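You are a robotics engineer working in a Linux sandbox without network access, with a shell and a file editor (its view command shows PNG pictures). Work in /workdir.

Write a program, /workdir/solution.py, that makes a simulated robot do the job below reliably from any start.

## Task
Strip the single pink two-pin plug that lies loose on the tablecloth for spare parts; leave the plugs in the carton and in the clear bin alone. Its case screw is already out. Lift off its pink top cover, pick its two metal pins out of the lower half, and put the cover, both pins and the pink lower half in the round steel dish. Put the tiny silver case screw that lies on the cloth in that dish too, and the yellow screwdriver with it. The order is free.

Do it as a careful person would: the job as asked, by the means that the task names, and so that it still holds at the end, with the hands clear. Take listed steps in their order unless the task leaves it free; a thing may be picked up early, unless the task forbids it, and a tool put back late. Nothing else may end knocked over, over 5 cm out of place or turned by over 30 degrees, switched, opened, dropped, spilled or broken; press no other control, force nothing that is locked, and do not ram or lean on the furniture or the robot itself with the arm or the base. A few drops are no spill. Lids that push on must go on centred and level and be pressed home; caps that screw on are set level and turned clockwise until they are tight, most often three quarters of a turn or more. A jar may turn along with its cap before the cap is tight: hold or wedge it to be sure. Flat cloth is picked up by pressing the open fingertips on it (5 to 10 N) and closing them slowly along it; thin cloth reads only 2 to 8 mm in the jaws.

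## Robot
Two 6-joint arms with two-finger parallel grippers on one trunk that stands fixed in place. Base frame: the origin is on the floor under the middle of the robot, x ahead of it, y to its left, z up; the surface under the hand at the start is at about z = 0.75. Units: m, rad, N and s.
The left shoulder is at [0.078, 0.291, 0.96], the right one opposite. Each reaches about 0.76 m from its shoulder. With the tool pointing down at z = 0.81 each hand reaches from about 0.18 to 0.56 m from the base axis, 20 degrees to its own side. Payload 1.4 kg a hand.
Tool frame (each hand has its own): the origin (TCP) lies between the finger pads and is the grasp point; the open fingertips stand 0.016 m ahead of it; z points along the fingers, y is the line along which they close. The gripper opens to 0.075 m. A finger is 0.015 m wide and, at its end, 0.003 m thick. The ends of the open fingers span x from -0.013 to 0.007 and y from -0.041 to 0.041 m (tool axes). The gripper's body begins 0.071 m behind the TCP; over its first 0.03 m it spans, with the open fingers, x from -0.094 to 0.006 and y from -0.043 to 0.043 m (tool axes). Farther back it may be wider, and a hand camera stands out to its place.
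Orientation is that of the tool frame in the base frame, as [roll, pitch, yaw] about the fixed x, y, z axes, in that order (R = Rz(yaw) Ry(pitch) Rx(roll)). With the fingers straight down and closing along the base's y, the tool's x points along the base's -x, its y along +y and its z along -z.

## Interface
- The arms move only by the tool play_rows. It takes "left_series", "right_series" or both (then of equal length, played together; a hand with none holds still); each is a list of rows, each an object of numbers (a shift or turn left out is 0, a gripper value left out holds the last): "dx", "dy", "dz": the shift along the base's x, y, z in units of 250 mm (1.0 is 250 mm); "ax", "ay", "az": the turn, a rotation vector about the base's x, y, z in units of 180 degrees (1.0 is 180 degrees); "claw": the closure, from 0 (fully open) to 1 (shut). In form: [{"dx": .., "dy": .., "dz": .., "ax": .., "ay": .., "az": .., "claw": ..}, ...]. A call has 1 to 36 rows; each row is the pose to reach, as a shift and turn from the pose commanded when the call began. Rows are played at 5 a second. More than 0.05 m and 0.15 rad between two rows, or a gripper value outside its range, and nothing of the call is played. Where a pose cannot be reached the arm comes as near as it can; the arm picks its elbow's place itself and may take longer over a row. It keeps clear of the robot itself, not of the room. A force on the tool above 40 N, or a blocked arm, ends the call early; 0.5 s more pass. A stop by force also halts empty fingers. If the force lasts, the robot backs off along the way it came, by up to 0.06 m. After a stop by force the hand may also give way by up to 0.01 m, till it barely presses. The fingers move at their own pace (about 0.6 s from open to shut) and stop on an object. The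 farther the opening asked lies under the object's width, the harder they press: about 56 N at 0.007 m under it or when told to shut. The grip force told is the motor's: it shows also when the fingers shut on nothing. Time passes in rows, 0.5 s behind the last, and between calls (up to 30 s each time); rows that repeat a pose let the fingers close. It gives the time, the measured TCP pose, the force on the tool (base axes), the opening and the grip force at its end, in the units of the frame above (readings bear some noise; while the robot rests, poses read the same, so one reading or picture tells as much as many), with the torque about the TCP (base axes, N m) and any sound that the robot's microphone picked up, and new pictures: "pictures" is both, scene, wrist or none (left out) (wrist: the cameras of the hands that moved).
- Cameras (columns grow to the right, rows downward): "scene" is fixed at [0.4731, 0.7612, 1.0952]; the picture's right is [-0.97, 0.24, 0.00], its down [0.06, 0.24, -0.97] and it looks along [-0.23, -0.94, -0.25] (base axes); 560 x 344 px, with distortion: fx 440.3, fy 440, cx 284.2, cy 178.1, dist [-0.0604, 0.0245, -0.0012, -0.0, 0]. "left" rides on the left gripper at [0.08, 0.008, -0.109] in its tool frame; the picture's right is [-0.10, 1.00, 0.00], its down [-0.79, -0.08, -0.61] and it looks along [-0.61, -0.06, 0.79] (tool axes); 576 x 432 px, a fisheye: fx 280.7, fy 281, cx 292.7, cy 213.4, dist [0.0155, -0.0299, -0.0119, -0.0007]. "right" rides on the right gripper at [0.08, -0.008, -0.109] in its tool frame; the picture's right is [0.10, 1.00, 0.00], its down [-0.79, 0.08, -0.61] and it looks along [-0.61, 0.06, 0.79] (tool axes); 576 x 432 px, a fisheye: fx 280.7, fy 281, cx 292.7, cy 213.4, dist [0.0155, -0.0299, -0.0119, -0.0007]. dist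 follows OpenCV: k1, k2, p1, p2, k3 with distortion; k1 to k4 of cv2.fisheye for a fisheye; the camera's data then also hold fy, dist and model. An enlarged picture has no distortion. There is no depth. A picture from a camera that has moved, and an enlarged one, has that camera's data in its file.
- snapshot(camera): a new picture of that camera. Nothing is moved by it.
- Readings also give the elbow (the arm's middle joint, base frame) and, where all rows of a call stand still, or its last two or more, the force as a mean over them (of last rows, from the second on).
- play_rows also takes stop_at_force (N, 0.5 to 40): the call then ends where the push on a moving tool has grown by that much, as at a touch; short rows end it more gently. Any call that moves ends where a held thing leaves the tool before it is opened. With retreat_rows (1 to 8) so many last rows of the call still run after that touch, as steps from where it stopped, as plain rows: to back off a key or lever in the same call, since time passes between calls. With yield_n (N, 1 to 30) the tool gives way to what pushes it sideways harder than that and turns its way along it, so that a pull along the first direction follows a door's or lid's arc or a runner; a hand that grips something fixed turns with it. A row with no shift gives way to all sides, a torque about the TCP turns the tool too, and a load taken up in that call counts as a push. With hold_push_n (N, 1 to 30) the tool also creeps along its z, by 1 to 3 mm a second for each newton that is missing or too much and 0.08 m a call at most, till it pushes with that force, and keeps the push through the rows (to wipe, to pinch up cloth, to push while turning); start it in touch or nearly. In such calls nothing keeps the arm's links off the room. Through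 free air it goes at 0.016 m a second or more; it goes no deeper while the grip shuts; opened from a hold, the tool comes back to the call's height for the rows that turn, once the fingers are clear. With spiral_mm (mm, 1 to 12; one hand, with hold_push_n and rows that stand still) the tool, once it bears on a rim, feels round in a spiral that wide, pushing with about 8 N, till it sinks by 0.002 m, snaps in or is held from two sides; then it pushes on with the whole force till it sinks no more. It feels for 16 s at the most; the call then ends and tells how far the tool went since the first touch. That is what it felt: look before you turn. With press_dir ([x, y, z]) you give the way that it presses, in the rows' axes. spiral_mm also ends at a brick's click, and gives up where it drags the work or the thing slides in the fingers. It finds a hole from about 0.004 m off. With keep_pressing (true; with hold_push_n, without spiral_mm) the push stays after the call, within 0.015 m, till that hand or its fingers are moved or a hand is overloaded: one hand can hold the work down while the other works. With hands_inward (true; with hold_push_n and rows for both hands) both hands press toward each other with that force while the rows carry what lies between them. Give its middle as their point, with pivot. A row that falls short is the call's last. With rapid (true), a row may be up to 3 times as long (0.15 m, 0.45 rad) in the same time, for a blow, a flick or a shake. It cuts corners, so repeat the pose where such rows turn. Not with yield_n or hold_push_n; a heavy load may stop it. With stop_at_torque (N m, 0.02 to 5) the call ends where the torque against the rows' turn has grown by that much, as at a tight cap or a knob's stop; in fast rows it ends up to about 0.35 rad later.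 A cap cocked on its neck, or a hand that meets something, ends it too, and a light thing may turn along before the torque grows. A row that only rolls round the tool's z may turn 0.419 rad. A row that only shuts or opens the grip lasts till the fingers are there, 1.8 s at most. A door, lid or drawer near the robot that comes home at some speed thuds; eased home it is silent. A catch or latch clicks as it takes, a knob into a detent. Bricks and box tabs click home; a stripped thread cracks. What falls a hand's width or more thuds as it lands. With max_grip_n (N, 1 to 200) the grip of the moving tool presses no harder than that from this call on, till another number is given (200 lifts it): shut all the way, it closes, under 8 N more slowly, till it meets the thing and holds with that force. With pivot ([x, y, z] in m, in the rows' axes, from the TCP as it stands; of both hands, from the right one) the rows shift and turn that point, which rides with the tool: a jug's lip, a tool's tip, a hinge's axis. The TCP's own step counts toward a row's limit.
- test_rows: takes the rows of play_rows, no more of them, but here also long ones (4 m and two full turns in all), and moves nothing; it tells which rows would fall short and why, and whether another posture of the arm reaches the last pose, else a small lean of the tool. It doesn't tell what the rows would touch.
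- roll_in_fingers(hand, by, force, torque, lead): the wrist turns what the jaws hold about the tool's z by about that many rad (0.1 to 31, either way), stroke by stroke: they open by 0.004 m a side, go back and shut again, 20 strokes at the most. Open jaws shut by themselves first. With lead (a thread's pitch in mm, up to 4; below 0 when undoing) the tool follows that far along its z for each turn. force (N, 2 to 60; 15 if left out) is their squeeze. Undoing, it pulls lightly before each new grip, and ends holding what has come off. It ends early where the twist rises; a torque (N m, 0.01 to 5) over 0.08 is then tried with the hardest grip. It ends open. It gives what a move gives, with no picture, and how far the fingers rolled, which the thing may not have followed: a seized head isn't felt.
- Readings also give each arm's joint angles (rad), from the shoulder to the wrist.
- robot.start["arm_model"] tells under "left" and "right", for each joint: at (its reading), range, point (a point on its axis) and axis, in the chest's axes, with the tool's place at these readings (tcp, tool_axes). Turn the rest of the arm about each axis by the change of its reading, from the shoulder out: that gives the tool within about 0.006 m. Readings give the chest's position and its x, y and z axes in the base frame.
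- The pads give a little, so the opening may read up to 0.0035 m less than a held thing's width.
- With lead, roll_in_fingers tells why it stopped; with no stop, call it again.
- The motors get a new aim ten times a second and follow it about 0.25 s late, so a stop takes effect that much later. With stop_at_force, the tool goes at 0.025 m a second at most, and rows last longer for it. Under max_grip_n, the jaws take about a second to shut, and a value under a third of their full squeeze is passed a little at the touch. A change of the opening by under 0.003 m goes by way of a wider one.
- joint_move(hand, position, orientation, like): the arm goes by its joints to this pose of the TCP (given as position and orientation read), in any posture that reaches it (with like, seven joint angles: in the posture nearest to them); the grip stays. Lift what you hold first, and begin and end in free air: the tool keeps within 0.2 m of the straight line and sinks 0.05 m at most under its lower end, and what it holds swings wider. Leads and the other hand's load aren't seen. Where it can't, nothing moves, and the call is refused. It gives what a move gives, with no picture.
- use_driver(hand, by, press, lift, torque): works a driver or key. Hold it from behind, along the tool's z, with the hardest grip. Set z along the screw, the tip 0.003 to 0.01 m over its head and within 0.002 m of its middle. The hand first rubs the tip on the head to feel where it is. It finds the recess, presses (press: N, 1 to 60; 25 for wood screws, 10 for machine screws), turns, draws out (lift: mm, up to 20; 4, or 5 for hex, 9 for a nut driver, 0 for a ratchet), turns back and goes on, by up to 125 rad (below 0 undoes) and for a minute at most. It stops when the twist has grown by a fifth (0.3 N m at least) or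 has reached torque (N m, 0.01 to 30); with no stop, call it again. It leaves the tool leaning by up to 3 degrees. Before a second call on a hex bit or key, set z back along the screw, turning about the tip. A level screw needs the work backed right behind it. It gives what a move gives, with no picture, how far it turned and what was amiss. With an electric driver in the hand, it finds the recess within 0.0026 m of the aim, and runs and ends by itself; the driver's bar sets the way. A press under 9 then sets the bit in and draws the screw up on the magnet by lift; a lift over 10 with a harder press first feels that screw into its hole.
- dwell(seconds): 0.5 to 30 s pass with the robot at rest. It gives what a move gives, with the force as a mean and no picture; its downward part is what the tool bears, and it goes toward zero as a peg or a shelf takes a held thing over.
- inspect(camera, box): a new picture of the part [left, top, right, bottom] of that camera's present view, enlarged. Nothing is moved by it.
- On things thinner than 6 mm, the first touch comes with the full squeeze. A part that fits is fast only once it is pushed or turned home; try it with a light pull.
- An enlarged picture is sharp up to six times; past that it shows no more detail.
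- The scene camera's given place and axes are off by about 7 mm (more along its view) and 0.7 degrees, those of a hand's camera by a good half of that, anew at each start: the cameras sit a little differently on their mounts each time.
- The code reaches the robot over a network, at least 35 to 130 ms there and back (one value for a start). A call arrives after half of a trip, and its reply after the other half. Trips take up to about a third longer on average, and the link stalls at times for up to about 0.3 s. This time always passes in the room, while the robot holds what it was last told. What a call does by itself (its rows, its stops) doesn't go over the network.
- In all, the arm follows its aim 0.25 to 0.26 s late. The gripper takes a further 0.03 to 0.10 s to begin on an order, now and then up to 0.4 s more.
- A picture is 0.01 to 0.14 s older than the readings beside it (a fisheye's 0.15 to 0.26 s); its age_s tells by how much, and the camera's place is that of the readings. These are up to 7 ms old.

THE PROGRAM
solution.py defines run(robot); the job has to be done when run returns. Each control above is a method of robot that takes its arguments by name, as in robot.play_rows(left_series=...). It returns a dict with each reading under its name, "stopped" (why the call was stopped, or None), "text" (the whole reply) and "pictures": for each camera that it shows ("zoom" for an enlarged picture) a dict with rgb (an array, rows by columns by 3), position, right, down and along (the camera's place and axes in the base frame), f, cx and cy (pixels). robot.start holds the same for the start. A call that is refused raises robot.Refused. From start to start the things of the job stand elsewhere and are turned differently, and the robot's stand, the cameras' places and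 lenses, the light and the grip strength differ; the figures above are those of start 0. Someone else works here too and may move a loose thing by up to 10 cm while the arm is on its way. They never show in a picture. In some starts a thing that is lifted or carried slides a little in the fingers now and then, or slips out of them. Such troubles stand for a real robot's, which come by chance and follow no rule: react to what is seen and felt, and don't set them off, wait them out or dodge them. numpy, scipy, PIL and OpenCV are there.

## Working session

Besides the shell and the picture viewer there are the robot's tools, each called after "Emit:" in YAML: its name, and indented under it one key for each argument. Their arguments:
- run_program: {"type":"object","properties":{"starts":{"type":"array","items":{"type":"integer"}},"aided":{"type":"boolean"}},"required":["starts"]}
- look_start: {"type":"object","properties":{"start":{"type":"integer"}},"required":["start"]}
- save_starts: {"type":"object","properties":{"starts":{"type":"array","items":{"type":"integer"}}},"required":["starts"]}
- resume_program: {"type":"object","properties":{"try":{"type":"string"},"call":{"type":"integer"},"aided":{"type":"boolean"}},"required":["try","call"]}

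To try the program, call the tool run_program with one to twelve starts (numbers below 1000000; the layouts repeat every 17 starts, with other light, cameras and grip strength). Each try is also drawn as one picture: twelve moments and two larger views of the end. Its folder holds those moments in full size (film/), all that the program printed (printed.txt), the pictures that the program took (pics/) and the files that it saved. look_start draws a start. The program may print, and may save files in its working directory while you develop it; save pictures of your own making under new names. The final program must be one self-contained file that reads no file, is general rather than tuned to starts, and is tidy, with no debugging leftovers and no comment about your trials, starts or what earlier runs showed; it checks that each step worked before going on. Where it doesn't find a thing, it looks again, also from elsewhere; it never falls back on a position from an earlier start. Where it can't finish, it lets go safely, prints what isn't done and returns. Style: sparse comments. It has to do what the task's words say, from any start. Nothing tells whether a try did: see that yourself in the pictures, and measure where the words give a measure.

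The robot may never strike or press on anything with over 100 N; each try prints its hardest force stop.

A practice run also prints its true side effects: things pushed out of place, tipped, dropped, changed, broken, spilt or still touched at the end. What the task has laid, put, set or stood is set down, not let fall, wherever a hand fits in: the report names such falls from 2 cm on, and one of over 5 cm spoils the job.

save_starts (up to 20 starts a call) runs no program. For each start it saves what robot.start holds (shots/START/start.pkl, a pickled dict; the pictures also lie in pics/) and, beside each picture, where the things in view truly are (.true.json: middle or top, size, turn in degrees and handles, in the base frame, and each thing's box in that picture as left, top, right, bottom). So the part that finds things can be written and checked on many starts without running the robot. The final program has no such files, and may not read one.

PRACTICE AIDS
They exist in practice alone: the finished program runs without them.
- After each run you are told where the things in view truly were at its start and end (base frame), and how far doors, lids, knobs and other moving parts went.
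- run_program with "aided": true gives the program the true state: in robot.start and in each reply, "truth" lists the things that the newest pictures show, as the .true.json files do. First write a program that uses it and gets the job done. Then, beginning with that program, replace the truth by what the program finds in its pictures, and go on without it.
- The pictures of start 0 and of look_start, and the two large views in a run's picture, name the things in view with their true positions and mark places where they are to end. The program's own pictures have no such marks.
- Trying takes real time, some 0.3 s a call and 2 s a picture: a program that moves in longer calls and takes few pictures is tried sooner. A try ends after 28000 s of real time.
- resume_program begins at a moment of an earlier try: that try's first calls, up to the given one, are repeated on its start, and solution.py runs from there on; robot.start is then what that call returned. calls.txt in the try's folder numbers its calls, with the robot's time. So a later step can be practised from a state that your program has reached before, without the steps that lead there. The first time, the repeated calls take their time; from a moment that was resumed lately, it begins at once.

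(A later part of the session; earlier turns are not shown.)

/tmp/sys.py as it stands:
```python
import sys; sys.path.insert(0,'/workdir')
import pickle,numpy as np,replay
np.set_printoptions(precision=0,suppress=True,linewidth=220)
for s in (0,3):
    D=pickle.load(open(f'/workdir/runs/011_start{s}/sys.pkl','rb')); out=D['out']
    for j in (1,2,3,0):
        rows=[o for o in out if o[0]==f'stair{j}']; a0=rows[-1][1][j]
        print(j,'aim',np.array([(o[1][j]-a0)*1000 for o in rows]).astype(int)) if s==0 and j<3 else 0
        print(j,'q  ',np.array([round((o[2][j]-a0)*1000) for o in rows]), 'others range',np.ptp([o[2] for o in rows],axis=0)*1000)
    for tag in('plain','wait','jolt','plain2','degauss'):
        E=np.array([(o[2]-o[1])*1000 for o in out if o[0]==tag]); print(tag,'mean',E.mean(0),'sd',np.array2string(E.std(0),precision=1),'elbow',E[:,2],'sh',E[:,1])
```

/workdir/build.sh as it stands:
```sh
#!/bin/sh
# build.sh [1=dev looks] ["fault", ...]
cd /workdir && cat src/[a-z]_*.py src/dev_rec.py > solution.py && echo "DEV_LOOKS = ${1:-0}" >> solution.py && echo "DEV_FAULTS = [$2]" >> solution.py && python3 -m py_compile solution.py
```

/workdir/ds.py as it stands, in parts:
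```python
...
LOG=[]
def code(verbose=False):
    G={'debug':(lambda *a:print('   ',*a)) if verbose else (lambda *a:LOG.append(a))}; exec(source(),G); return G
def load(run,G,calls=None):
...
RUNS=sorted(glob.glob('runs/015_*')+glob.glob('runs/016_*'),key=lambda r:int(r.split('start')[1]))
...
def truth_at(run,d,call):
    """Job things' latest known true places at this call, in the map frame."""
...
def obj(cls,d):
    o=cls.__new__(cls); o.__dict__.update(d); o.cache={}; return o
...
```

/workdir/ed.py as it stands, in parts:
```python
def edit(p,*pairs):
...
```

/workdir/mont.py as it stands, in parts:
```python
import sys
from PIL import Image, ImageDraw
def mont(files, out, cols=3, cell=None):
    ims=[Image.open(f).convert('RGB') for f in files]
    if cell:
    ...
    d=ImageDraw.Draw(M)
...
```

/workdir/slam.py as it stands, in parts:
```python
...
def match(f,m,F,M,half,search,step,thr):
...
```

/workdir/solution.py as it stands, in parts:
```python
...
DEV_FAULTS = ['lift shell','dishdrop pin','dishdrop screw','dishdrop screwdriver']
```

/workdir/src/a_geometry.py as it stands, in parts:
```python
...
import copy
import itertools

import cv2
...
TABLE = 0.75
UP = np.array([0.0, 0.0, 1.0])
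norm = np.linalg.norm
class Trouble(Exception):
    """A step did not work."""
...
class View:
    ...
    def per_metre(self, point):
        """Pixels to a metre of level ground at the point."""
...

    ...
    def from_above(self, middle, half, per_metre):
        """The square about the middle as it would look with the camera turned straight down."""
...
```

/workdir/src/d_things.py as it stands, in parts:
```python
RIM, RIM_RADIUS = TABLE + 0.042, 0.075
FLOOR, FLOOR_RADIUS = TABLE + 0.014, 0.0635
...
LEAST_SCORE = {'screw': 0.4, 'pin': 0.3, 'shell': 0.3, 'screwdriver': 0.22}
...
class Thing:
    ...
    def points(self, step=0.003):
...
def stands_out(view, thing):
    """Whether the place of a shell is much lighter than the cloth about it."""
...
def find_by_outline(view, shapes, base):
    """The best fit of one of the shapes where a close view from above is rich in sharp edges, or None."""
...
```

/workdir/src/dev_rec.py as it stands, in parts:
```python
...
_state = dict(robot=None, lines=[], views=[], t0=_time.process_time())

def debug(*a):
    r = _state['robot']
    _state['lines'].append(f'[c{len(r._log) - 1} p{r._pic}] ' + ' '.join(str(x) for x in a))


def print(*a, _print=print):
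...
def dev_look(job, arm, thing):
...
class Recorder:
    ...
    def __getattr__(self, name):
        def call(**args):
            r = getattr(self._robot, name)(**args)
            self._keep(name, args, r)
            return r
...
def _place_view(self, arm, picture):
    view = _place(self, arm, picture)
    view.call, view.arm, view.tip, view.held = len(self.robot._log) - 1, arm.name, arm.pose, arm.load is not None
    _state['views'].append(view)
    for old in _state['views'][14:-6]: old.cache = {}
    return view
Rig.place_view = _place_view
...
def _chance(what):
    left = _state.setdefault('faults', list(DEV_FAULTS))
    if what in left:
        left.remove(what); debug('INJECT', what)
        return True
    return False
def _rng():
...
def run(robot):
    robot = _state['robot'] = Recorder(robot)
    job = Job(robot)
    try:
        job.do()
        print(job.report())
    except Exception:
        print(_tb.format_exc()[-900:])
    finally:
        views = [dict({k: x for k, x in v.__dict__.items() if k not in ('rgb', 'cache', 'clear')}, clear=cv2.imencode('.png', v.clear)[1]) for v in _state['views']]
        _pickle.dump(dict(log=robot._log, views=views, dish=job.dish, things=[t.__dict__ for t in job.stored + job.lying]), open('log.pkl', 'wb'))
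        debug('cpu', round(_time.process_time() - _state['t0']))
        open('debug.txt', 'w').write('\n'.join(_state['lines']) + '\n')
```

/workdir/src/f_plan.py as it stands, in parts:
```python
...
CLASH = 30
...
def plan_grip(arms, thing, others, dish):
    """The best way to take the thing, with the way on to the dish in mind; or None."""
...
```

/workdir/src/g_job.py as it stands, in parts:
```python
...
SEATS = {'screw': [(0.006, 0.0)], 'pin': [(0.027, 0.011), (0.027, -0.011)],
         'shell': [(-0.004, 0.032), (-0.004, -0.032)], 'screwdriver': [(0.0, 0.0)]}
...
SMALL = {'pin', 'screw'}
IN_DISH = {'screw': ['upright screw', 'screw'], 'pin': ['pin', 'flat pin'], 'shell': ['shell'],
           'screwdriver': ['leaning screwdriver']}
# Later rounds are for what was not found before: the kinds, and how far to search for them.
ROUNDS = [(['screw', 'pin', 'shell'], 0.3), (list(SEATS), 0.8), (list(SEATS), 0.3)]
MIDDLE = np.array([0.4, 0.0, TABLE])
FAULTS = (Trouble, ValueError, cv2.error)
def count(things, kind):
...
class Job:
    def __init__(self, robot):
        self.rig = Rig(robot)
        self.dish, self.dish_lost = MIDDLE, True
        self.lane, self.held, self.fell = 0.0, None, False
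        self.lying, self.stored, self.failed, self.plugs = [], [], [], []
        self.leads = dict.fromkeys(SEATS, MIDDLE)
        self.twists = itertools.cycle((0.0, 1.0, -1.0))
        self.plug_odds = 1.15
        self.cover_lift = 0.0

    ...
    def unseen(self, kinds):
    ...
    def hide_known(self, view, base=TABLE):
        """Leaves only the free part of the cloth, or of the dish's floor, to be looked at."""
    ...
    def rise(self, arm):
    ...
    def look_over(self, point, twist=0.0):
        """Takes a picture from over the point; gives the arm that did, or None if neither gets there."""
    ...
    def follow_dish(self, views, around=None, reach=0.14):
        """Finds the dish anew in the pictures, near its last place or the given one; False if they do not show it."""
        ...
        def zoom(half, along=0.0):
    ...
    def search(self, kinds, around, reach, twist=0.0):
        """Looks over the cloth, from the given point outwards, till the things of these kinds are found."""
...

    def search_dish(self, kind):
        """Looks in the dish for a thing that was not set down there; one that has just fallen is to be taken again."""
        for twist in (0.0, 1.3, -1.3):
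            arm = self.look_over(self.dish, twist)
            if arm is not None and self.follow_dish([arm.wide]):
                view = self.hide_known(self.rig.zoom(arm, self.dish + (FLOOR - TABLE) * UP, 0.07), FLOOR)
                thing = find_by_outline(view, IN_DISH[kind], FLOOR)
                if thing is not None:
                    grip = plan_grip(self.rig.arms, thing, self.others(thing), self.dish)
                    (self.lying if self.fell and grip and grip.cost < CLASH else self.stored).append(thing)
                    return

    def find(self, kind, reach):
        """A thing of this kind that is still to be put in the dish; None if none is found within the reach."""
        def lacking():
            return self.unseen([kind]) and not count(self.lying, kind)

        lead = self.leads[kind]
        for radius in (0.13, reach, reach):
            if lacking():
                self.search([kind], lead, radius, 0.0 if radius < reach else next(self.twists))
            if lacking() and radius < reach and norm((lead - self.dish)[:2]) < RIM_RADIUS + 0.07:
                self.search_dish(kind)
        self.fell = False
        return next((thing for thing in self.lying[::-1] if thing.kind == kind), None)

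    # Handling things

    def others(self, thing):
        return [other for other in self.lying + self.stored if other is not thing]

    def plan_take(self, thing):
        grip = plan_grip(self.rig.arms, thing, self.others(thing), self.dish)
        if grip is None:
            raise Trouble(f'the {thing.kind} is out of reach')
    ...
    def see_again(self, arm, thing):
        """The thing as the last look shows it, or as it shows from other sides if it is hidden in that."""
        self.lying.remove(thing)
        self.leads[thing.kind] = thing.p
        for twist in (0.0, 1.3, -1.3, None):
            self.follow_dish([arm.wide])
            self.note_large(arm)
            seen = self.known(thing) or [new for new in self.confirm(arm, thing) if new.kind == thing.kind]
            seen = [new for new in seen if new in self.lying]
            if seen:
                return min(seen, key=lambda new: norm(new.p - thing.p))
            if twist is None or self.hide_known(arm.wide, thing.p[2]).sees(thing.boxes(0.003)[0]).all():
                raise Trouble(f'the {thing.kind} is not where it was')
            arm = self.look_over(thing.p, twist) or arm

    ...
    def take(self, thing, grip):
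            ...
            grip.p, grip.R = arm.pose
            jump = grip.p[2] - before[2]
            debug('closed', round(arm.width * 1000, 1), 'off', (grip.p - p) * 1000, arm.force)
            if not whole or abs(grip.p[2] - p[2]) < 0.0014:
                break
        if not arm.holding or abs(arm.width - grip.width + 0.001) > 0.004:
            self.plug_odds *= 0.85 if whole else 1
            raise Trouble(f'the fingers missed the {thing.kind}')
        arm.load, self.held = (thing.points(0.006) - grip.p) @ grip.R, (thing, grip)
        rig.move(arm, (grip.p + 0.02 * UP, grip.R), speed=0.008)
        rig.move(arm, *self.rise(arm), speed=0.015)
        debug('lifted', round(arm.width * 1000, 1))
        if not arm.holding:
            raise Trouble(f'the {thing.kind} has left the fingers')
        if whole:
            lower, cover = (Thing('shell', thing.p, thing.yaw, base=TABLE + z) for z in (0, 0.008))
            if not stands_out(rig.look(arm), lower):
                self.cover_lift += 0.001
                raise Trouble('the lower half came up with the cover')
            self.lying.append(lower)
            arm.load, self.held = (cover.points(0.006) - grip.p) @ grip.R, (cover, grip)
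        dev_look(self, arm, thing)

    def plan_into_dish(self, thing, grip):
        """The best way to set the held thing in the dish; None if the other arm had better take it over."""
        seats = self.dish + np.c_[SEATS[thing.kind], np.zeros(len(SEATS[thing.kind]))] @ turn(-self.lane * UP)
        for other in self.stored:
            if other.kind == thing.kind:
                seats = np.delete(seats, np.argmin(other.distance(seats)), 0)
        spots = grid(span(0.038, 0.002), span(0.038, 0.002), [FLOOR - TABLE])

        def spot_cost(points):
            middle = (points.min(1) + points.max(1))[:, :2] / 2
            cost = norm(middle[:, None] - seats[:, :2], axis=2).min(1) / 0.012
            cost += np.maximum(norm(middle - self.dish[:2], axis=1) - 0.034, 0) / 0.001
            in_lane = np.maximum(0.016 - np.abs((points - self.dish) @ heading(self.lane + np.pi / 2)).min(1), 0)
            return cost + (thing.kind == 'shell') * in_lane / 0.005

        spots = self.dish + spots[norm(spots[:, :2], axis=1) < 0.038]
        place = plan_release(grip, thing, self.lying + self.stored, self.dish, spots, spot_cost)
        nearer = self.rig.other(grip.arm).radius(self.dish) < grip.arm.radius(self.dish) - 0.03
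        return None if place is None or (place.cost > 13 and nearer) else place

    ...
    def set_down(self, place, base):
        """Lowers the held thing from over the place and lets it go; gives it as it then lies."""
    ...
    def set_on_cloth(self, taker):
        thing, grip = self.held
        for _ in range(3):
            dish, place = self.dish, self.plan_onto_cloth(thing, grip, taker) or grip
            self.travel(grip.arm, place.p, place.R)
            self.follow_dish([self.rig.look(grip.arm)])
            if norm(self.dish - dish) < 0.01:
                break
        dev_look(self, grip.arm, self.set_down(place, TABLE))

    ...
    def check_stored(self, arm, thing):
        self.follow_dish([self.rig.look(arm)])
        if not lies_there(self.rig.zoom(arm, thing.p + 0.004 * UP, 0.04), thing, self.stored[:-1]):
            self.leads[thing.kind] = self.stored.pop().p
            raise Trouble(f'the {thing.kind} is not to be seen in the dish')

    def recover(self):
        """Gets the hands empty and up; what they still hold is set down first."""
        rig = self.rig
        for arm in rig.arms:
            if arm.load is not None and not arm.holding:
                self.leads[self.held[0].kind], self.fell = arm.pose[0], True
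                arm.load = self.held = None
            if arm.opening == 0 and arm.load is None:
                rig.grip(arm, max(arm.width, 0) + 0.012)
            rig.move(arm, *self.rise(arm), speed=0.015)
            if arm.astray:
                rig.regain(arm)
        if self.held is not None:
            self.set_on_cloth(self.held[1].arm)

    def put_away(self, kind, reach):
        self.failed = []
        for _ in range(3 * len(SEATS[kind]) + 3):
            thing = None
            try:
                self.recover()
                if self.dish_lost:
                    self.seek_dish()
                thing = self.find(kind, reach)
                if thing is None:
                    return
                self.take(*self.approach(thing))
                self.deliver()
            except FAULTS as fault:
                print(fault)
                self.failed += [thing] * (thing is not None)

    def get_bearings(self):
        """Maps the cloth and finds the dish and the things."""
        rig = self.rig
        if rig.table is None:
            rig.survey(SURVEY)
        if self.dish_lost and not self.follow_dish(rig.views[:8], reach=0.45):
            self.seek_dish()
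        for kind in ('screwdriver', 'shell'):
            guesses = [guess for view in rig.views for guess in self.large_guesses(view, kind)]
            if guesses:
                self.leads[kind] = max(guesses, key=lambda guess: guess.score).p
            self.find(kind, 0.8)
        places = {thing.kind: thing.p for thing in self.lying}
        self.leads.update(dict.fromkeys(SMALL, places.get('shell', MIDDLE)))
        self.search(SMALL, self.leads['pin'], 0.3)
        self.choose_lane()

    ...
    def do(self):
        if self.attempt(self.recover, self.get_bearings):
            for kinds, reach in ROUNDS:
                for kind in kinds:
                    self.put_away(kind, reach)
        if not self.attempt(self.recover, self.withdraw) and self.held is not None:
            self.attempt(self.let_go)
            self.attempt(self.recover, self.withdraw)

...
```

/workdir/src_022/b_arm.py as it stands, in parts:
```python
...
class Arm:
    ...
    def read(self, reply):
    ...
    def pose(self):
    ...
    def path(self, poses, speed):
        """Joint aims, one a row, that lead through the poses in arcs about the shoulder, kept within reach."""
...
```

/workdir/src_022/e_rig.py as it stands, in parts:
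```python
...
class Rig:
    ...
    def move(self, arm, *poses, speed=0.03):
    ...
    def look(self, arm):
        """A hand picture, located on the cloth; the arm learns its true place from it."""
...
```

```bash
cd /workdir && free -m && ls runs/023_start1710 runs/023_start2408 runs/023_start6713 runs/023_start3412 2>&1 | head -40; grep -v "look \|settl\|^\[.*\] dish\|look over\|small? \[\]" runs/023_start2408/debug.txt | cut -c1-230 | sed -n 12,110p
```

```text
               total        used        free      shared  buff/cache   available
Mem:            3987         331        3715          13         129        3655
Swap:              0           0           0
runs/023_start1710:
calls.txt
film
film.png
pics
printed.txt
solution.py

runs/023_start2408:
calls.txt
debug.txt
film
film.png
log.pkl
pics
printed.txt
solution.py

runs/023_start3412:
pics
printed.txt
solution.py

runs/023_start6713:
calls.txt
film
film.png
pics
printed.txt
solution.py
[c45 p27] small? [([('pin', 0.43), ('flat pin', 0.28)], array([0.489, 0.022, 0.75 ]))]
[c45 p27] noted pin [0.489 0.022 0.75 ] 191 0.43
[c47 p29] small? [([('pin', 0.31), ('flat pin', 0.26)], array([0.527, 0.119, 0.75 ]))]
[c47 p29] noted pin [0.527 0.119 0.75 ] 137 0.31
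[c48 p30] small? [([('pin', 0.3), ('flat pin', 0.26)], array([0.527, 0.119, 0.75 ]))]
[c50 p32] small? [([('upright screw', 0.55), ('screw', 0.27)], array([ 0.333, -0.055,  0.75 ]))]
[c50 p32] noted upright screw [ 0.333 -0.055  0.75 ] -102 0.55
[c50 p32] grip plan screwdriver [1.1, inf] left [0.578 0.172 0.753] [-4. 17.  0.] 0.033
[c50 p32] release plan (2.9, array([-0.016,  0.011,  0.774]), array([-39.,  27.,  -0.]), 'fall', 5.6)
[c50 p32] grip plan upright screw [1.0, 0.0] right [ 0.333 -0.055  0.755] [36. -0.  0.] 0.021
[c55 p34] small? [([('upright screw', 0.71), ('screw', 0.13)], array([ 0.332, -0.056,  0.75 ]))]
[c55 p34] noted upright screw [ 0.332 -0.056  0.75 ] 46 0.71
[c55 p34] seen upright screw [-0.875 -0.315  0.   ] 147
[c55 p34] grip plan upright screw [1.0, 0.0] right [ 0.332 -0.056  0.755] [46. -0.  0.] 0.021
[c64 p35] closed 4.3 off [-0.183 -0.369  1.015] [ 0.04 -0.23  0.14]
[c66 p35] lifted 4.3
[c66 p35] INJECT dishdrop screw
[c66 p35] release plan (0.0, array([ 0.004, -0.004,  0.771]), array([31.,  0., -0.]), 'fall', 0.0)
[c69 p35] PRINT injected slip
[c71 p35] regained [ 0.4 -0.1  0.1]
[c119 p59] outline [('upright screw', 0.61, array([ 0.365, -0.192,  0.764])), ('screw', 0.16, array([ 0.36 , -0.193,  0.764]))]
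[c119 p59] grip plan upright screw [1.6, 0.0] right [ 0.365 -0.192  0.769] [20. -0.  0.] 0.021
[c119 p59] grip plan upright screw [1.6, 0.0] right [ 0.365 -0.192  0.769] [20. -0.  0.] 0.021
[c123 p61] outline [('upright screw', 0.64, array([ 0.365, -0.192,  0.764])), ('screw', 0.17, array([ 0.37 , -0.193,  0.764]))]
[c123 p61] noted upright screw [ 0.365 -0.192  0.764] 24 0.64
[c123 p61] seen upright screw [-0.185  0.     0.   ] 4
[c123 p61] grip plan upright screw [1.6, 0.0] right [ 0.365 -0.192  0.769] [24. -0.  0.] 0.021
[c132 p62] closed 4.4 off [ 0.801 -0.222  0.499] [ 1.21  0.23 -0.28]
[c134 p62] lifted 4.4
[c134 p62] release plan (0.0, array([ 0.006, -0.004,  0.77 ]), array([12.,  1., -0.]), 'fall', 0.0)
[c143 p63] letting go 4.4 [ 0.7  0.3 -0.7]
[c149 p65] lies there 30
[c149 p65] grip plan pin [1.0, 4.9] left [0.528 0.119 0.753] [-43.  17.   0.] 0.022
[c154 p67] small? [([('pin', 0.61), ('flat pin', 0.22)], array([0.527, 0.118, 0.75 ]))]
[c154 p67] noted pin [0.527 0.118 0.75 ] 138 0.61
[c154 p67] seen pin [-0.095 -0.338  0.   ] 1
[c154 p67] grip plan pin [1.0, 4.5] left [0.528 0.118 0.753] [-42.  17.   0.] 0.022
[c164 p68] closed 5.4 off [0.516 1.33  1.138] [-0.15  0.28  0.35]
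[c166 p68] lifted 5.4
[c166 p68] INJECT dishdrop pin
[c166 p68] release plan (2.3, array([ 0.034, -0.015,  0.774]), array([-57.,  31.,   1.]), 'fall', 5.6)
[c169 p68] PRINT injected slip
[c171 p68] regained [0. 0. 0.]
[c171 p68] grip plan pin [1.1, 0.5] right [0.489 0.022 0.753] [11. 17.  0.] 0.022
[c176 p70] small? [([('pin', 0.66), ('flat pin', 0.21)], array([0.489, 0.022, 0.75 ]))]
[c176 p70] noted pin [0.489 0.022 0.75 ] 191 0.66
[c176 p70] seen pin [-0.521  0.609  0.   ] 0
[c176 p70] grip plan pin [1.1, 0.5] right [0.489 0.022 0.753] [11. 17. -0.] 0.022
[c188 p71] closed 5.2 off [ 0.34  -0.771  1.124] [-2.37 -2.08  0.13]
[c190 p71] lifted 5.2
[c190 p71] release plan (0.1, array([ 0.025, -0.026,  0.769]), array([-1., 17., -0.]), 'fall', 0.0)
[c198 p72] letting go 5.2 [0.6 0.  0.7]
[c204 p74] lies there 87
[c315 p137] small? [([('upright screw', 0.11), ('screw', 0.2)], array([ 0.216, -0.076,  0.75 ])), ([('upright screw', 0.07), ('screw', 0.16)], array([ 0.224, -0.088,  0.75 ])), ([('upright screw', 0.1), ('screw', 0.24)], array([ 0
[c317 p139] small? [([('upright screw', 0.16), ('screw', 0.2)], array([ 0.224, -0.076,  0.75 ])), ([('upright screw', 0.07), ('screw', 0.16)], array([ 0.224, -0.088,  0.75 ]))]
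[c369 p165] small? [([('upright screw', 0.07), ('screw', 0.22)], array([0.214, 0.146, 0.75 ]))]
[c370 p166] small? [([('upright screw', 0.16), ('screw', 0.22)], array([0.215, 0.025, 0.75 ]))]
[c371 p167] small? [([('upright screw', 0.15), ('screw', 0.22)], array([0.215, 0.025, 0.75 ]))]
[c479 p234] small? [([('upright screw', 0.15), ('screw', 0.25)], array([0.217, 0.009, 0.75 ]))]
[c482 p237] small? [([('upright screw', 0.1), ('screw', 0.24)], array([ 0.218, -0.117,  0.75 ]))]
[c503 p246] grip plan plug [1.1, 0.4] right [0.435 0.051 0.763] [-0. 11. -0.] 0.044
[c508 p248] shell? 0.5 0.46 [0.428 0.051 0.75 ] [0.434 0.05  0.75 ]
[c508 p248] noted plug [0.428 0.051 0.75 ] 0 0.5
[c508 p248] seen plug [-0.021 -0.213  0.   ] 0
[c508 p248] grip plan plug [1.1, 0.4] right [0.435 0.051 0.763] [ 0. 11.  0.] 0.044
[c524 p249] closed 27.3 off [ 0.235 -0.152  1.827] [-1.06 -0.96  0.05]
[c528 p249] closed 27.0 off [ 0.641 -0.359  1.33 ] [ 1.26  1.16 -0.13]
[c530 p249] lifted 27.0
[c532 p250] stands out 448 1.9577464788732395
[c532 p250] INJECT lift shell
[c532 p250] release plan (1.7, array([0.022, 0.027, 0.771]), array([-26.,  11.,   2.]), 'fall', 0.5)
[c535 p250] PRINT injected slip
[c537 p250] regained [0.301 0.301 2.2  ]
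[c537 p250] grip plan shell [1.1, 0.4] right [0.435 0.051 0.753] [ 0. 11.  0.] 0.044
[c541 p252] shell? 0.42 0.46 [0.422 0.046 0.75 ] [0.427 0.045 0.75 ]
[c541 p252] noted plug [0.422 0.046 0.75 ] 0 0.42
[c541 p252] seen plug [-6.196 -5.     0.   ] 0
[c541 p252] grip plan plug [1.1, 0.3] right [0.428 0.046 0.763] [ 0. 11.  0.] 0.044
[c551 p253] closed 27.1 off [-0.205 -2.726 -1.344] [ 0.02  0.16 -0.02]
[c553 p253] lifted 27.1
[c555 p254] stands out 373 1.7916666666666667
[c555 p254] release plan (1.9, array([0.022, 0.022, 0.768]), array([-32.,  11.,  -0.]), 'fall', 0.3)
[c563 p255] letting go 27.1 [-0.4  1.3  0. ]
[c569 p257] lies there 186
[c569 p257] grip plan shell [1.1, 0.3] right [0.429 0.046 0.753] [ 0. 11.  0.] 0.044
[c573 p259] shell? 0.33 0.52 [0.423 0.047 0.75 ] [0.428 0.048 0.75 ]
[c573 p259] noted shell [0.428 0.048 0.75 ] 351 0.52
[c573 p259] seen shell [5.883 1.764 0.   ] -9
[c573 p259] grip plan shell [1.0, 0.4] right [0.435 0.047 0.753] [-9. 11.  0.] 0.044
[c586 p260] closed 27.1 off [-0.582 -0.36  -0.07 ] [-1.53 -1.36  0.05]
[c588 p260] lifted 27.1
[c588 p260] release plan (2.1, array([-0.019, -0.027,  0.773]), array([-42.,  17.,   3.]), 'fall', 4.9)
[c597 p261] letting go 27.1 [0.2 0.  0.5]
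[c603 p263] lies there 295
[c609 p266] small? [([('upright screw', 0.4), ('screw', 0.11)], array([0.424, 0.046, 0.75 ]))]
[c619 p274] small? [([('upright screw', 0.4), ('screw', 0.13)], array([0.425, 0.048, 0.75 ]))]
[c626 p278] small? [([('upright screw', 0.28), ('screw', 0.15)], array([0.424, 0.035, 0.75 ]))]
[c642 p287] small? [([('upright screw', 0.27), ('screw', 0.08)], array([0.422, 0.048, 0.75 ]))]
[c658 p293] small? [([('upright screw', 0.26), ('screw', 0.09)], array([0.433, 0.045, 0.75 ]))]
```

```bash
cd /workdir
dmesg 2>/dev/null | tail -3; grep -v "look \|settl\|^\[.*\] dish\|look over\|small?" runs/023_start2408/debug.txt | cut -c1-200 | awk -F'[c ]' '$2>620' | head -50; grep -n "inspect\|snapshot" runs/023_start1710/calls.txt | sed -n '30,40p'; sed -n '66,76p' runs/023_start1710/calls.txt | cut -c1-150
```

```text
[c797 p383] noted pin [0.216 0.425 0.75 ] 254 0.4
[c797 p383] grip plan pin [3.6, inf] left [0.216 0.425 0.754] [74. -0. 11.] 0.022
[c801 p385] PRINT the pin is not where it was
[c900 p460] noted flat pin [0.589 0.527 0.75 ] 90 0.31
[c900 p460] grip plan flat pin [2.8, inf] left [0.589 0.525 0.755] [90. 34. -6.] 0.025
[c904 p462] PRINT the pin is not where it was
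[c909 p465] noted flat pin [0.59  0.526 0.75 ] 90 0.33
[c909 p465] grip plan flat pin [2.8, inf] left [0.59  0.525 0.755] [75. 29. -6.] 0.025
[c913 p467] PRINT the pin is not where it was
[c919 p471] noted flat pin [0.589 0.527 0.75 ] 89 0.32
[c919 p471] grip plan flat pin [2.7, inf] left [0.589 0.525 0.755] [89. 34. -6.] 0.025
[c923 p473] PRINT the pin is not where it was
[c939 p487] noted screw [0.578 0.542 0.75 ] 92 0.41
[c964 p508] noted screw [0.57 0.53 0.75] 90 0.45
[c970 p514] noted screw [0.561 0.53  0.75 ] 89 0.4
[c970 p514] noted screw [0.57 0.53 0.75] 90 0.43
[c1104 p635] noted screw [0.558 0.513 0.75 ] 269 0.41
[c1105 p636] noted screw [0.558 0.511 0.75 ] 270 0.42
[c1242 p735] noted screw [ 0.218 -0.11   0.75 ] 108 0.4
[c1303 p772] noted screw [0.576 0.527 0.75 ] 93 0.43
[c1304 p773] noted flat pin [0.588 0.508 0.75 ] 89 0.3
[c1304 p773] grip plan flat pin [2.5, inf] left [0.588 0.507 0.755] [89. 29. -6.] 0.025
[c1308 p775] PRINT the pin is not where it was
[c1322 p787] noted screw [0.578 0.544 0.75 ] 92 0.41
[c1353 p814] noted screw [0.561 0.53  0.75 ] 89 0.43
[c1353 p814] noted screw [0.57 0.53 0.75] 89 0.44
[c1354 p815] noted screw [0.571 0.53  0.75 ] 89 0.41
[c1361 p822] noted screw [0.571 0.531 0.75 ] 90 0.42
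[c1424 p873] noted screw [0.578 0.545 0.75 ] 265 0.42
[c1763 p1127] noted screw [0.556 0.536 0.75 ] 87 0.41
[c1765 p1129] noted screw [0.557 0.535 0.75 ] 88 0.42
[c1985 p1299] noted screw [ 0.218 -0.109  0.75 ] 108 0.4
[c2063 p1349] grip plan screwdriver [1.1, inf] left [0.578 0.172 0.753] [-4. 17.  0.] 0.033
[c2068 p1351] shaft 0.05
[c2069 p1352] shaft 0.43
[c2069 p1352] noted screwdriver [0.574 0.173 0.75 ] 357 1.0
[c2069 p1352] seen screwdriver [-0.34   0.158  0.   ] 0
[c2069 p1352] grip plan screwdriver [1.1, inf] left [0.578 0.173 0.753] [-3. 17.  0.] 0.033
[c2078 p1353] closed 15.9 off [-0.491 -0.71  -0.358] [ 0.71 -0.4   0.07]
[c2080 p1353] lifted 15.8
[c2080 p1353] INJECT dishdrop screwdriver
[c2080 p1353] release plan (4.4, array([-0.014,  0.015,  0.777]), array([-58.,  32.,  -1.]), 'fall', 8.4)
[c2083 p1353] PRINT injected slip
[c2085 p1353] regained [-0.2 -0.1 -0.3]
[c2141 p1372] outline [('leaning screwdriver', 0.32, array([ 0.343, -0.176,  0.764]))]
[c2141 p1372] grip plan leaning screwdriver [2.6, 1.7] right [ 0.344 -0.178  0.773] [-45.   6.  -6.] 0.033
[c2141 p1372] grip plan leaning screwdriver [2.6, 1.7] right [ 0.344 -0.178  0.773] [-45.   6.  -6.] 0.033
[c2145 p1374] outline [('leaning screwdriver', 0.32, array([ 0.338, -0.169,  0.764]))]
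[c2145 p1374] noted leaning screwdriver [ 0.338 -0.169  0.764] 135 0.32
[c2145 p1374] seen leaning screwdriver [-4.74  7.1   0.  ] 180
53:53 128.7 s snapshot
54:54 130.8 s inspect
58:58 140.1 s snapshot
75:75 166.3 s snapshot
76:76 167.6 s inspect
77:77 168.0 s inspect
80:80 171.4 s snapshot
81:81 172.8 s inspect
82:82 173.1 s inspect
83:83 173.4 s inspect
84:84 174.1 s inspect
66 151.0 s play_rows
67 153.0 s play_rows
68 156.9 s play_rows
69 158.7 s play_rows
70 160.4 s play_rows
71 161.8 s play_rows
72 162.6 s joint_move
73 165.2 s play_rows
74 166.3 s dwell
75 166.3 s snapshot
76 167.6 s inspect
```

```bash
cd /workdir && grep -v "look \|settl\|^\[.*\] dish\|look over\|small?" runs/023_start2408/debug.txt | cut -c1-200 | awk -F'[c ]' '$2>2145 && $2<2200' | head -20; cat > /tmp/s.py <<'E'
import glob,re,collections,numpy as np
S=collections.defaultdict(list)
for f in glob.glob('/workdir/runs/0[12][0-9]_*/debug.txt'):
    if int(f.split('/')[-2][:3])<18: continue
    L=open(f).read().split('\n')
    for i,l in enumerate(L):
        m=re.match(r'\[c(\d+) p\d+\] seen ([a-z ]+) \[',l)
        if m:
            for k in L[i-1:i-4:-1]:
                n=re.match(r'\[c\d+ p\d+\] noted '+m.group(2)+r' \[.*\] -?\d+ ([\d.]+)',k)
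                if n: S[m.group(2)].append(float(n.group(1))); break
for k,v in S.items(): print(k,len(v),sorted(v)[:10],np.median(v))
E
python3 /tmp/s.py; python3 - <<'E'
import sys; sys.path.insert(0,'/workdir')
from ds import *
D=[]
for run in RUNS:
    d=pickle.load(open(run+'/log.pkl','rb')); T=truth_at(run,d,0); c=[t['p'] for t in T if t['name']=='plug cover'][0]
    D.append([round(max(np.linalg.norm((t['p']-c)[:2]) for t in T if t['name']==n),2) for n in('case screw','plug pin')])
print(np.array(D).T)
E
python3 mont.py /tmp/pv.png 4 330 $(ls runs/023_start1710/pics/*.png | sort -t/ -k4 -n | sed -n '40,200p' | grep -v zoom | head -16)
```

```text
[c2154 p1375] closed 16.2 off [0.179 1.09  0.841] [-0.04  0.09  0.17]
[c2156 p1375] lifted 16.2
[c2156 p1375] release plan (4.3, array([-0.007,  0.021,  0.78 ]), array([63., -5.,  3.]), 'fall', 7.5)
[c2164 p1376] letting go 16.2 [-1.   0.5  0.1]
[c2170 p1378] lies there 76
[c2177 p1381] noted screw [0.578 0.544 0.75 ] 265 0.42
[c2179 p1383] noted flat pin [0.59  0.527 0.75 ] 90 0.32
[c2179 p1383] grip plan flat pin [2.8, inf] left [0.589 0.526 0.755] [75. 29. -6.] 0.025
[c2183 p1385] PRINT the pin is not where it was
[c2189 p1389] noted flat pin [0.59  0.526 0.75 ] 89 0.32
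[c2189 p1389] grip plan flat pin [2.7, inf] left [0.59  0.525 0.755] [89. 34. -6.] 0.025
[c2193 p1391] PRINT the pin is not where it was
[c2198 p1394] noted flat pin [0.59  0.526 0.75 ] 89 0.32
[c2198 p1394] grip plan flat pin [2.7, inf] left [0.589 0.524 0.755] [89. 34. -6.] 0.025
upright screw 48 [0.56, 0.57, 0.57, 0.58, 0.6, 0.6, 0.62, 0.63, 0.63, 0.63] 0.69
pin 83 [0.49, 0.49, 0.5, 0.5, 0.52, 0.52, 0.53, 0.53, 0.54, 0.55] 0.63
plug 36 [0.42, 0.45, 0.47, 0.48, 0.49, 0.49, 0.49, 0.5, 0.5, 0.5] 0.515
shell 44 [0.38, 0.4, 0.41, 0.42, 0.42, 0.47, 0.49, 0.5, 0.51, 0.52] 0.54
screwdriver 47 [1.0, 1.0, 1.0, 1.0, 1.0, 1.0, 1.0, 1.0, 1.0, 1.0] 1.0
leaning screwdriver 1 [0.32] 0.32
[[0.19 0.07 0.22 0.08 0.15 0.05 0.13 0.21 0.14 0.1  0.17 0.14 0.19 0.07 0.08 0.12 0.11]
 [0.15 0.11 0.15 0.12 0.08 0.14 0.08 0.16 0.11 0.13 0.11 0.12 0.11 0.12 0.14 0.13 0.14]]
```

View /tmp/pv.png

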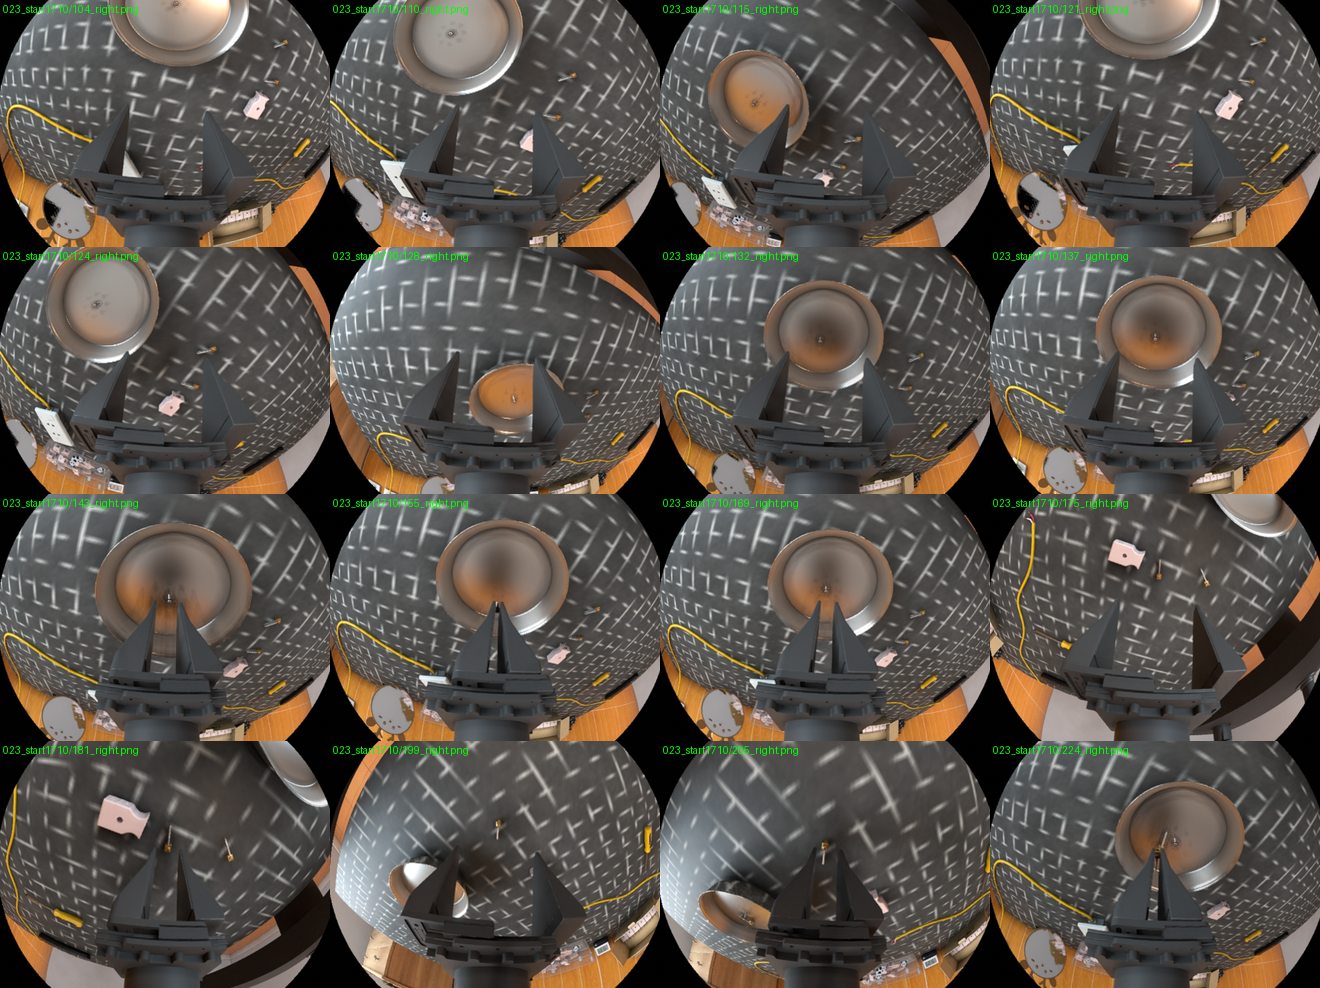

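```bash
cd /workdir && cat > /tmp/e.py <<'E'
import sys; sys.path.insert(0,'/workdir')
from ed import edit
edit('g_job.py',
(("# Later rounds are","MIDDLE ="),
"""# The kinds to put away, and the searches (reach, twist of the hand) for what is lacking. Later rounds
# find what lay hidden against other things.
ROUNDS = [(['screw', 'pin', 'shell'], [(0.15, 0.0), (0.3, 1.0)]), (list(SEATS), [(0.38, -1.0)]), (list(SEATS), [(0.2, 0.5)])]
"""),
("self.lane, self.held, self.fell = 0.0, None, False","self.lane, self.held, self.lost = 0.0, None, None"),
("        self.twists = itertools.cycle((0.0, 1.0, -1.0))\n",""),
(("    def search_dish(self, kind):","    # Handling things"),
'''    def search_dish(self, kind):
        """A thing of this kind that lies in the dish without having been set down there, or None."""
        for twist in (0.0, 1.3, -1.3):
            arm = self.look_over(self.dish, twist)
            if arm is not None and self.follow_dish([arm.wide]):
                view = self.hide_known(self.rig.zoom(arm, self.dish + (FLOOR - TABLE) * UP, 0.07), FLOOR)
                thing = find_by_outline(view, IN_DISH[kind], FLOOR)
                if thing is not None:
                    return thing
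        return None

    def seek_lost(self):
        """Looks for what has left the fingers. Even from the dish it is taken again, if the fingers fit in."""
        kind, self.lost = self.lost, None
        thing = self.search_dish(kind) if norm((self.leads[kind] - self.dish)[:2]) < RIM_RADIUS + 0.04 else None
        if thing is None:
            self.search([kind], self.leads[kind], 0.13)
        else:
            grip = plan_grip(self.rig.arms, thing, self.others(thing), self.dish)
            (self.lying if grip is not None and grip.cost < CLASH else self.stored).append(thing)

    def find(self, kind, searches):
        """A thing of this kind that is still to be put in the dish, or None."""
        for reach, twist in searches:
            if not count(self.lying, kind):
                self.search([kind], self.leads[kind], reach, twist)
        return next((thing for thing in self.lying[::-1] if thing.kind == kind), None)

'''),
("""        self.lying.remove(thing)
        self.leads[thing.kind] = thing.p
        for twist""","""        self.lying.remove(thing)
        sure = LEAST_SCORE[thing.kind] + 0.08 * (thing.kind in SMALL)
        for twist"""),
("seen = [new for new in seen if new in self.lying]\n            if seen:","seen = [new for new in seen if new in self.lying and new.score > sure]\n            if seen:"),
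("""                raise Trouble(f'the {thing.kind} is not where it was')
            arm =""","""                self.leads[thing.kind] = thing.p
                raise Trouble(f'the {thing.kind} is not where it was')
            arm ="""),
("""        self.lying.remove(thing)
        jump = 0.0""","""        self.lying.remove(thing)
        self.lost, self.leads[thing.kind] = thing.kind, thing.p
        jump = 0.0"""),
("""        arm.load, self.held = (thing.points(0.006) - grip.p) @ grip.R, (thing, grip)
""","""        arm.load, self.held, self.lost = (thing.points(0.006) - grip.p) @ grip.R, (thing, grip), None
"""),
("""            self.leads[thing.kind] = self.stored.pop().p
""","""            self.lost, self.leads[thing.kind] = thing.kind, self.stored.pop().p
"""),
("""                self.leads[self.held[0].kind], self.fell = arm.pose[0], True
""","""                self.lost = self.held[0].kind
                self.leads[self.lost] = arm.pose[0]
"""),
("def put_away(self, kind, reach):","def put_away(self, kind, searches):"),
("""                thing = self.find(kind, reach)
                if thing is None:
                    return
""","""                if self.lost is not None:
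                    self.seek_lost()
                thing = self.find(kind, searches)
                if thing is None:
                    self.stored += filter(None, [self.search_dish(kind)] if self.unseen([kind]) else [])
                    return
"""),
("self.find(kind, 0.8)","self.find(kind, [(0.3, 0.0), (0.8, 1.0)])"),
("""            for kinds, reach in ROUNDS:
                for kind in kinds:
                    self.put_away(kind, reach)""","""            for kinds, searches in ROUNDS:
                for kind in kinds:
                    self.put_away(kind, searches)"""),
)
edit('a_geometry.py',("import itertools\n",""))
edit('dev_rec.py',
("""        def call(**args):
""","""        def call(**args):
            if len(self._log) > DEV_LIMIT: raise TimeoutError('dev call limit')
"""),
("    for old in _state['views'][14:-6]: old.cache = {}\n    return view",
 """    V = _state['views']
    for k in range(14, len(V) - 40):
        if not isinstance(V[k], dict): V[k] = _light(V[k])
    for old in V[max(14, len(V) - 40):-6]: old.cache = {}
    return view
def _light(v):
    return v if isinstance(v, dict) else dict({k: x for k, x in v.__dict__.items() if k not in ('rgb', 'cache', 'clear')}, clear=cv2.imencode('.png', v.clear)[1])"""),
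(("        views = [dict(","        _pickle.dump"),"        views = [_light(v) for v in _state['views']]\n"),
("def debug(*a):","DEV_LIMIT = 560\n\n\ndef debug(*a):"),
)
E
python3 /tmp/e.py && ./build.sh && sed -n '/def search(self/,/def search_dish/p' src/g_job.py; python3 - <<'E'
import sys; sys.path.insert(0,'/workdir')
from ds import *
import re
G=code()
d,V=load('023_start2408',G,calls=[149,204,569]); dish=d['dish']; t=obj(G['Thing'],d['things'][0])
for v in V:
    v=v.from_above(t.p+0.004*G['UP'],0.02,np.clip(v.per_metre(t.p),2500,6000)); G['find_by_outline'](v,['upright screw','screw'],G['FLOOR']); print(LOG[-1])
E
```

```text
    def search(self, kinds, around, reach, twist=0.0):
        """Looks over the cloth, from the given point outwards, till the things of these kinds are found."""
        cells = grid(np.arange(0.12, 0.75, 0.015), span(0.7, 0.015), [TABLE])
        distance = norm((cells - around)[:, :2], axis=1)
        cells = cells[np.argsort(distance)[:(distance < reach).sum()]]
        while self.unseen(kinds):
            keep = self.on_cloth(cells) & (norm(cells - self.dish, axis=1) > RIM_RADIUS + 0.015)
            for thing in self.lying:
                keep &= thing.distance(cells) > 0.018
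            cells = cells[keep]
            if not len(cells):
                break
            near = norm(cells - cells[0], axis=1)
            arm, done = self.look_over((cells[near < 0.09].mean(0) + cells[0]) / 2, twist), near < 0.03
            if arm is not None:
                self.note_large(arm)
                done |= self.scan(arm, cells, kinds) if self.unseen(kinds) & SMALL else well_seen(arm.wide, cells, 0.035)
            cells = cells[~done]
            if not len(cells):
                break

    def search_dish(self, kind):
('outline', [('upright screw', 0.63, array([ 0.365, -0.193,  0.764])), ('screw', 0.17, array([ 0.365, -0.19 ,  0.764]))])
('outline', [('upright screw', 0.66, array([ 0.365, -0.193,  0.764])), ('screw', 0.25, array([ 0.369, -0.191,  0.764]))])
('outline', [('upright screw', 0.37, array([ 0.366, -0.193,  0.764])), ('screw', 0.25, array([ 0.369, -0.193,  0.764]))])
```

```bash
cd /workdir && cat > /tmp/e.py <<'E'
import sys; sys.path.insert(0,'/workdir')
from ed import edit
edit('g_job.py',
(("        arm.load, self.held, self.lost = (thing.points","    def plan_into_dish"),
'''        lower, cover = (Thing('shell', thing.p, thing.yaw, base=TABLE + z) for z in (0, 0.008))
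        self.lying += [lower] * whole
        self.hold(cover if whole else thing, grip)
        rig.move(arm, (grip.p + 0.02 * UP, grip.R), speed=0.008)
        rig.move(arm, *self.rise(arm), speed=0.015)
        debug('lifted', round(arm.width * 1000, 1))
        if not arm.holding:
            raise Trouble(f'the {thing.kind} has left the fingers')
        if whole and not stands_out(rig.look(arm), lower):
            self.lying.remove(lower)
            self.hold(thing, grip)
            self.cover_lift += 0.001
            raise Trouble('the lower half came up with the cover')
        dev_look(self, arm, thing)

    def hold(self, thing, grip):
        grip.arm.load, self.held, self.lost = (thing.points(0.006) - grip.p) @ grip.R, (thing, grip), None

'''),
("        dev_look(self, grip.arm, self.set_down(place, TABLE))","        self.set_down(place, TABLE)"),
("        dev_look(self, arm, thing)\n",""),
)
edit('dev_rec.py',
("DEV_LIMIT = 560","DEV_LIMIT = 620"),
("list(DEV_FAULTS))","[x for f in DEV_FAULTS for x in _rng().choice(f.split('|')).split('+')] if 'faults' not in _state else None)"),
)
E
python3 /tmp/e.py && ./build.sh 0 "'drop screw+tumble screw','dishdrop pin|drop pin+tumble pin|neardrop pin','lift shell|dishdrop shell|neardrop shell','neardrop screwdriver|move screwdriver'" && sed -n '/    def take(/,/def plan_into_dish/p' src/g_job.py
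```

```text
    def take(self, thing, grip):
        arm, rig = grip.arm, self.rig
        whole = thing.shape == 'plug'
        p, R = grip.p + whole * self.cover_lift * UP, grip.R
        arm.opening = grip.opening
        self.travel(arm, p, R)
        rig.move(arm, (p + 0.02 * UP, R), (p + 0.008 * UP, R), speed=0.012)
        rig.look(arm)
        rig.move(arm, (p + 0.002 * UP, R), speed=0.004)
        self.lying.remove(thing)
        self.lost, self.leads[thing.kind] = thing.kind, thing.p
        jump = 0.0
        for _ in range(3):
            if arm.opening == 0:
                rig.grip(arm, grip.opening)
            if not rig.settle(arm, p - 0.7 * jump * UP, 0.0007 if whole or thing.kind in SMALL else 0.001):
                arm.astray = True
                raise Trouble(f'the fingers do not get to the {thing.kind}')
            before = arm.pose[0]
            rig.grip(arm, 0.0, max_grip_n=GRIPS[thing.shape][-1])
            grip.p, grip.R = arm.pose
            jump = grip.p[2] - before[2]
            debug('closed', round(arm.width * 1000, 1), 'off', (grip.p - p) * 1000, arm.force)
            if not whole or abs(grip.p[2] - p[2]) < 0.0014:
                break
        if not arm.holding or abs(arm.width - grip.width + 0.001) > 0.004:
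            self.plug_odds *= 0.85 if whole else 1
            raise Trouble(f'the fingers missed the {thing.kind}')
        lower, cover = (Thing('shell', thing.p, thing.yaw, base=TABLE + z) for z in (0, 0.008))
        self.lying += [lower] * whole
        self.hold(cover if whole else thing, grip)
        rig.move(arm, (grip.p + 0.02 * UP, grip.R), speed=0.008)
        rig.move(arm, *self.rise(arm), speed=0.015)
        debug('lifted', round(arm.width * 1000, 1))
        if not arm.holding:
            raise Trouble(f'the {thing.kind} has left the fingers')
        if whole and not stands_out(rig.look(arm), lower):
            self.lying.remove(lower)
            self.hold(thing, grip)
            self.cover_lift += 0.001
            raise Trouble('the lower half came up with the cover')

    def hold(self, thing, grip):
        grip.arm.load, self.held, self.lost = (thing.points(0.006) - grip.p) @ grip.R, (thing, grip), None

    def plan_into_dish(self, thing, grip):
```

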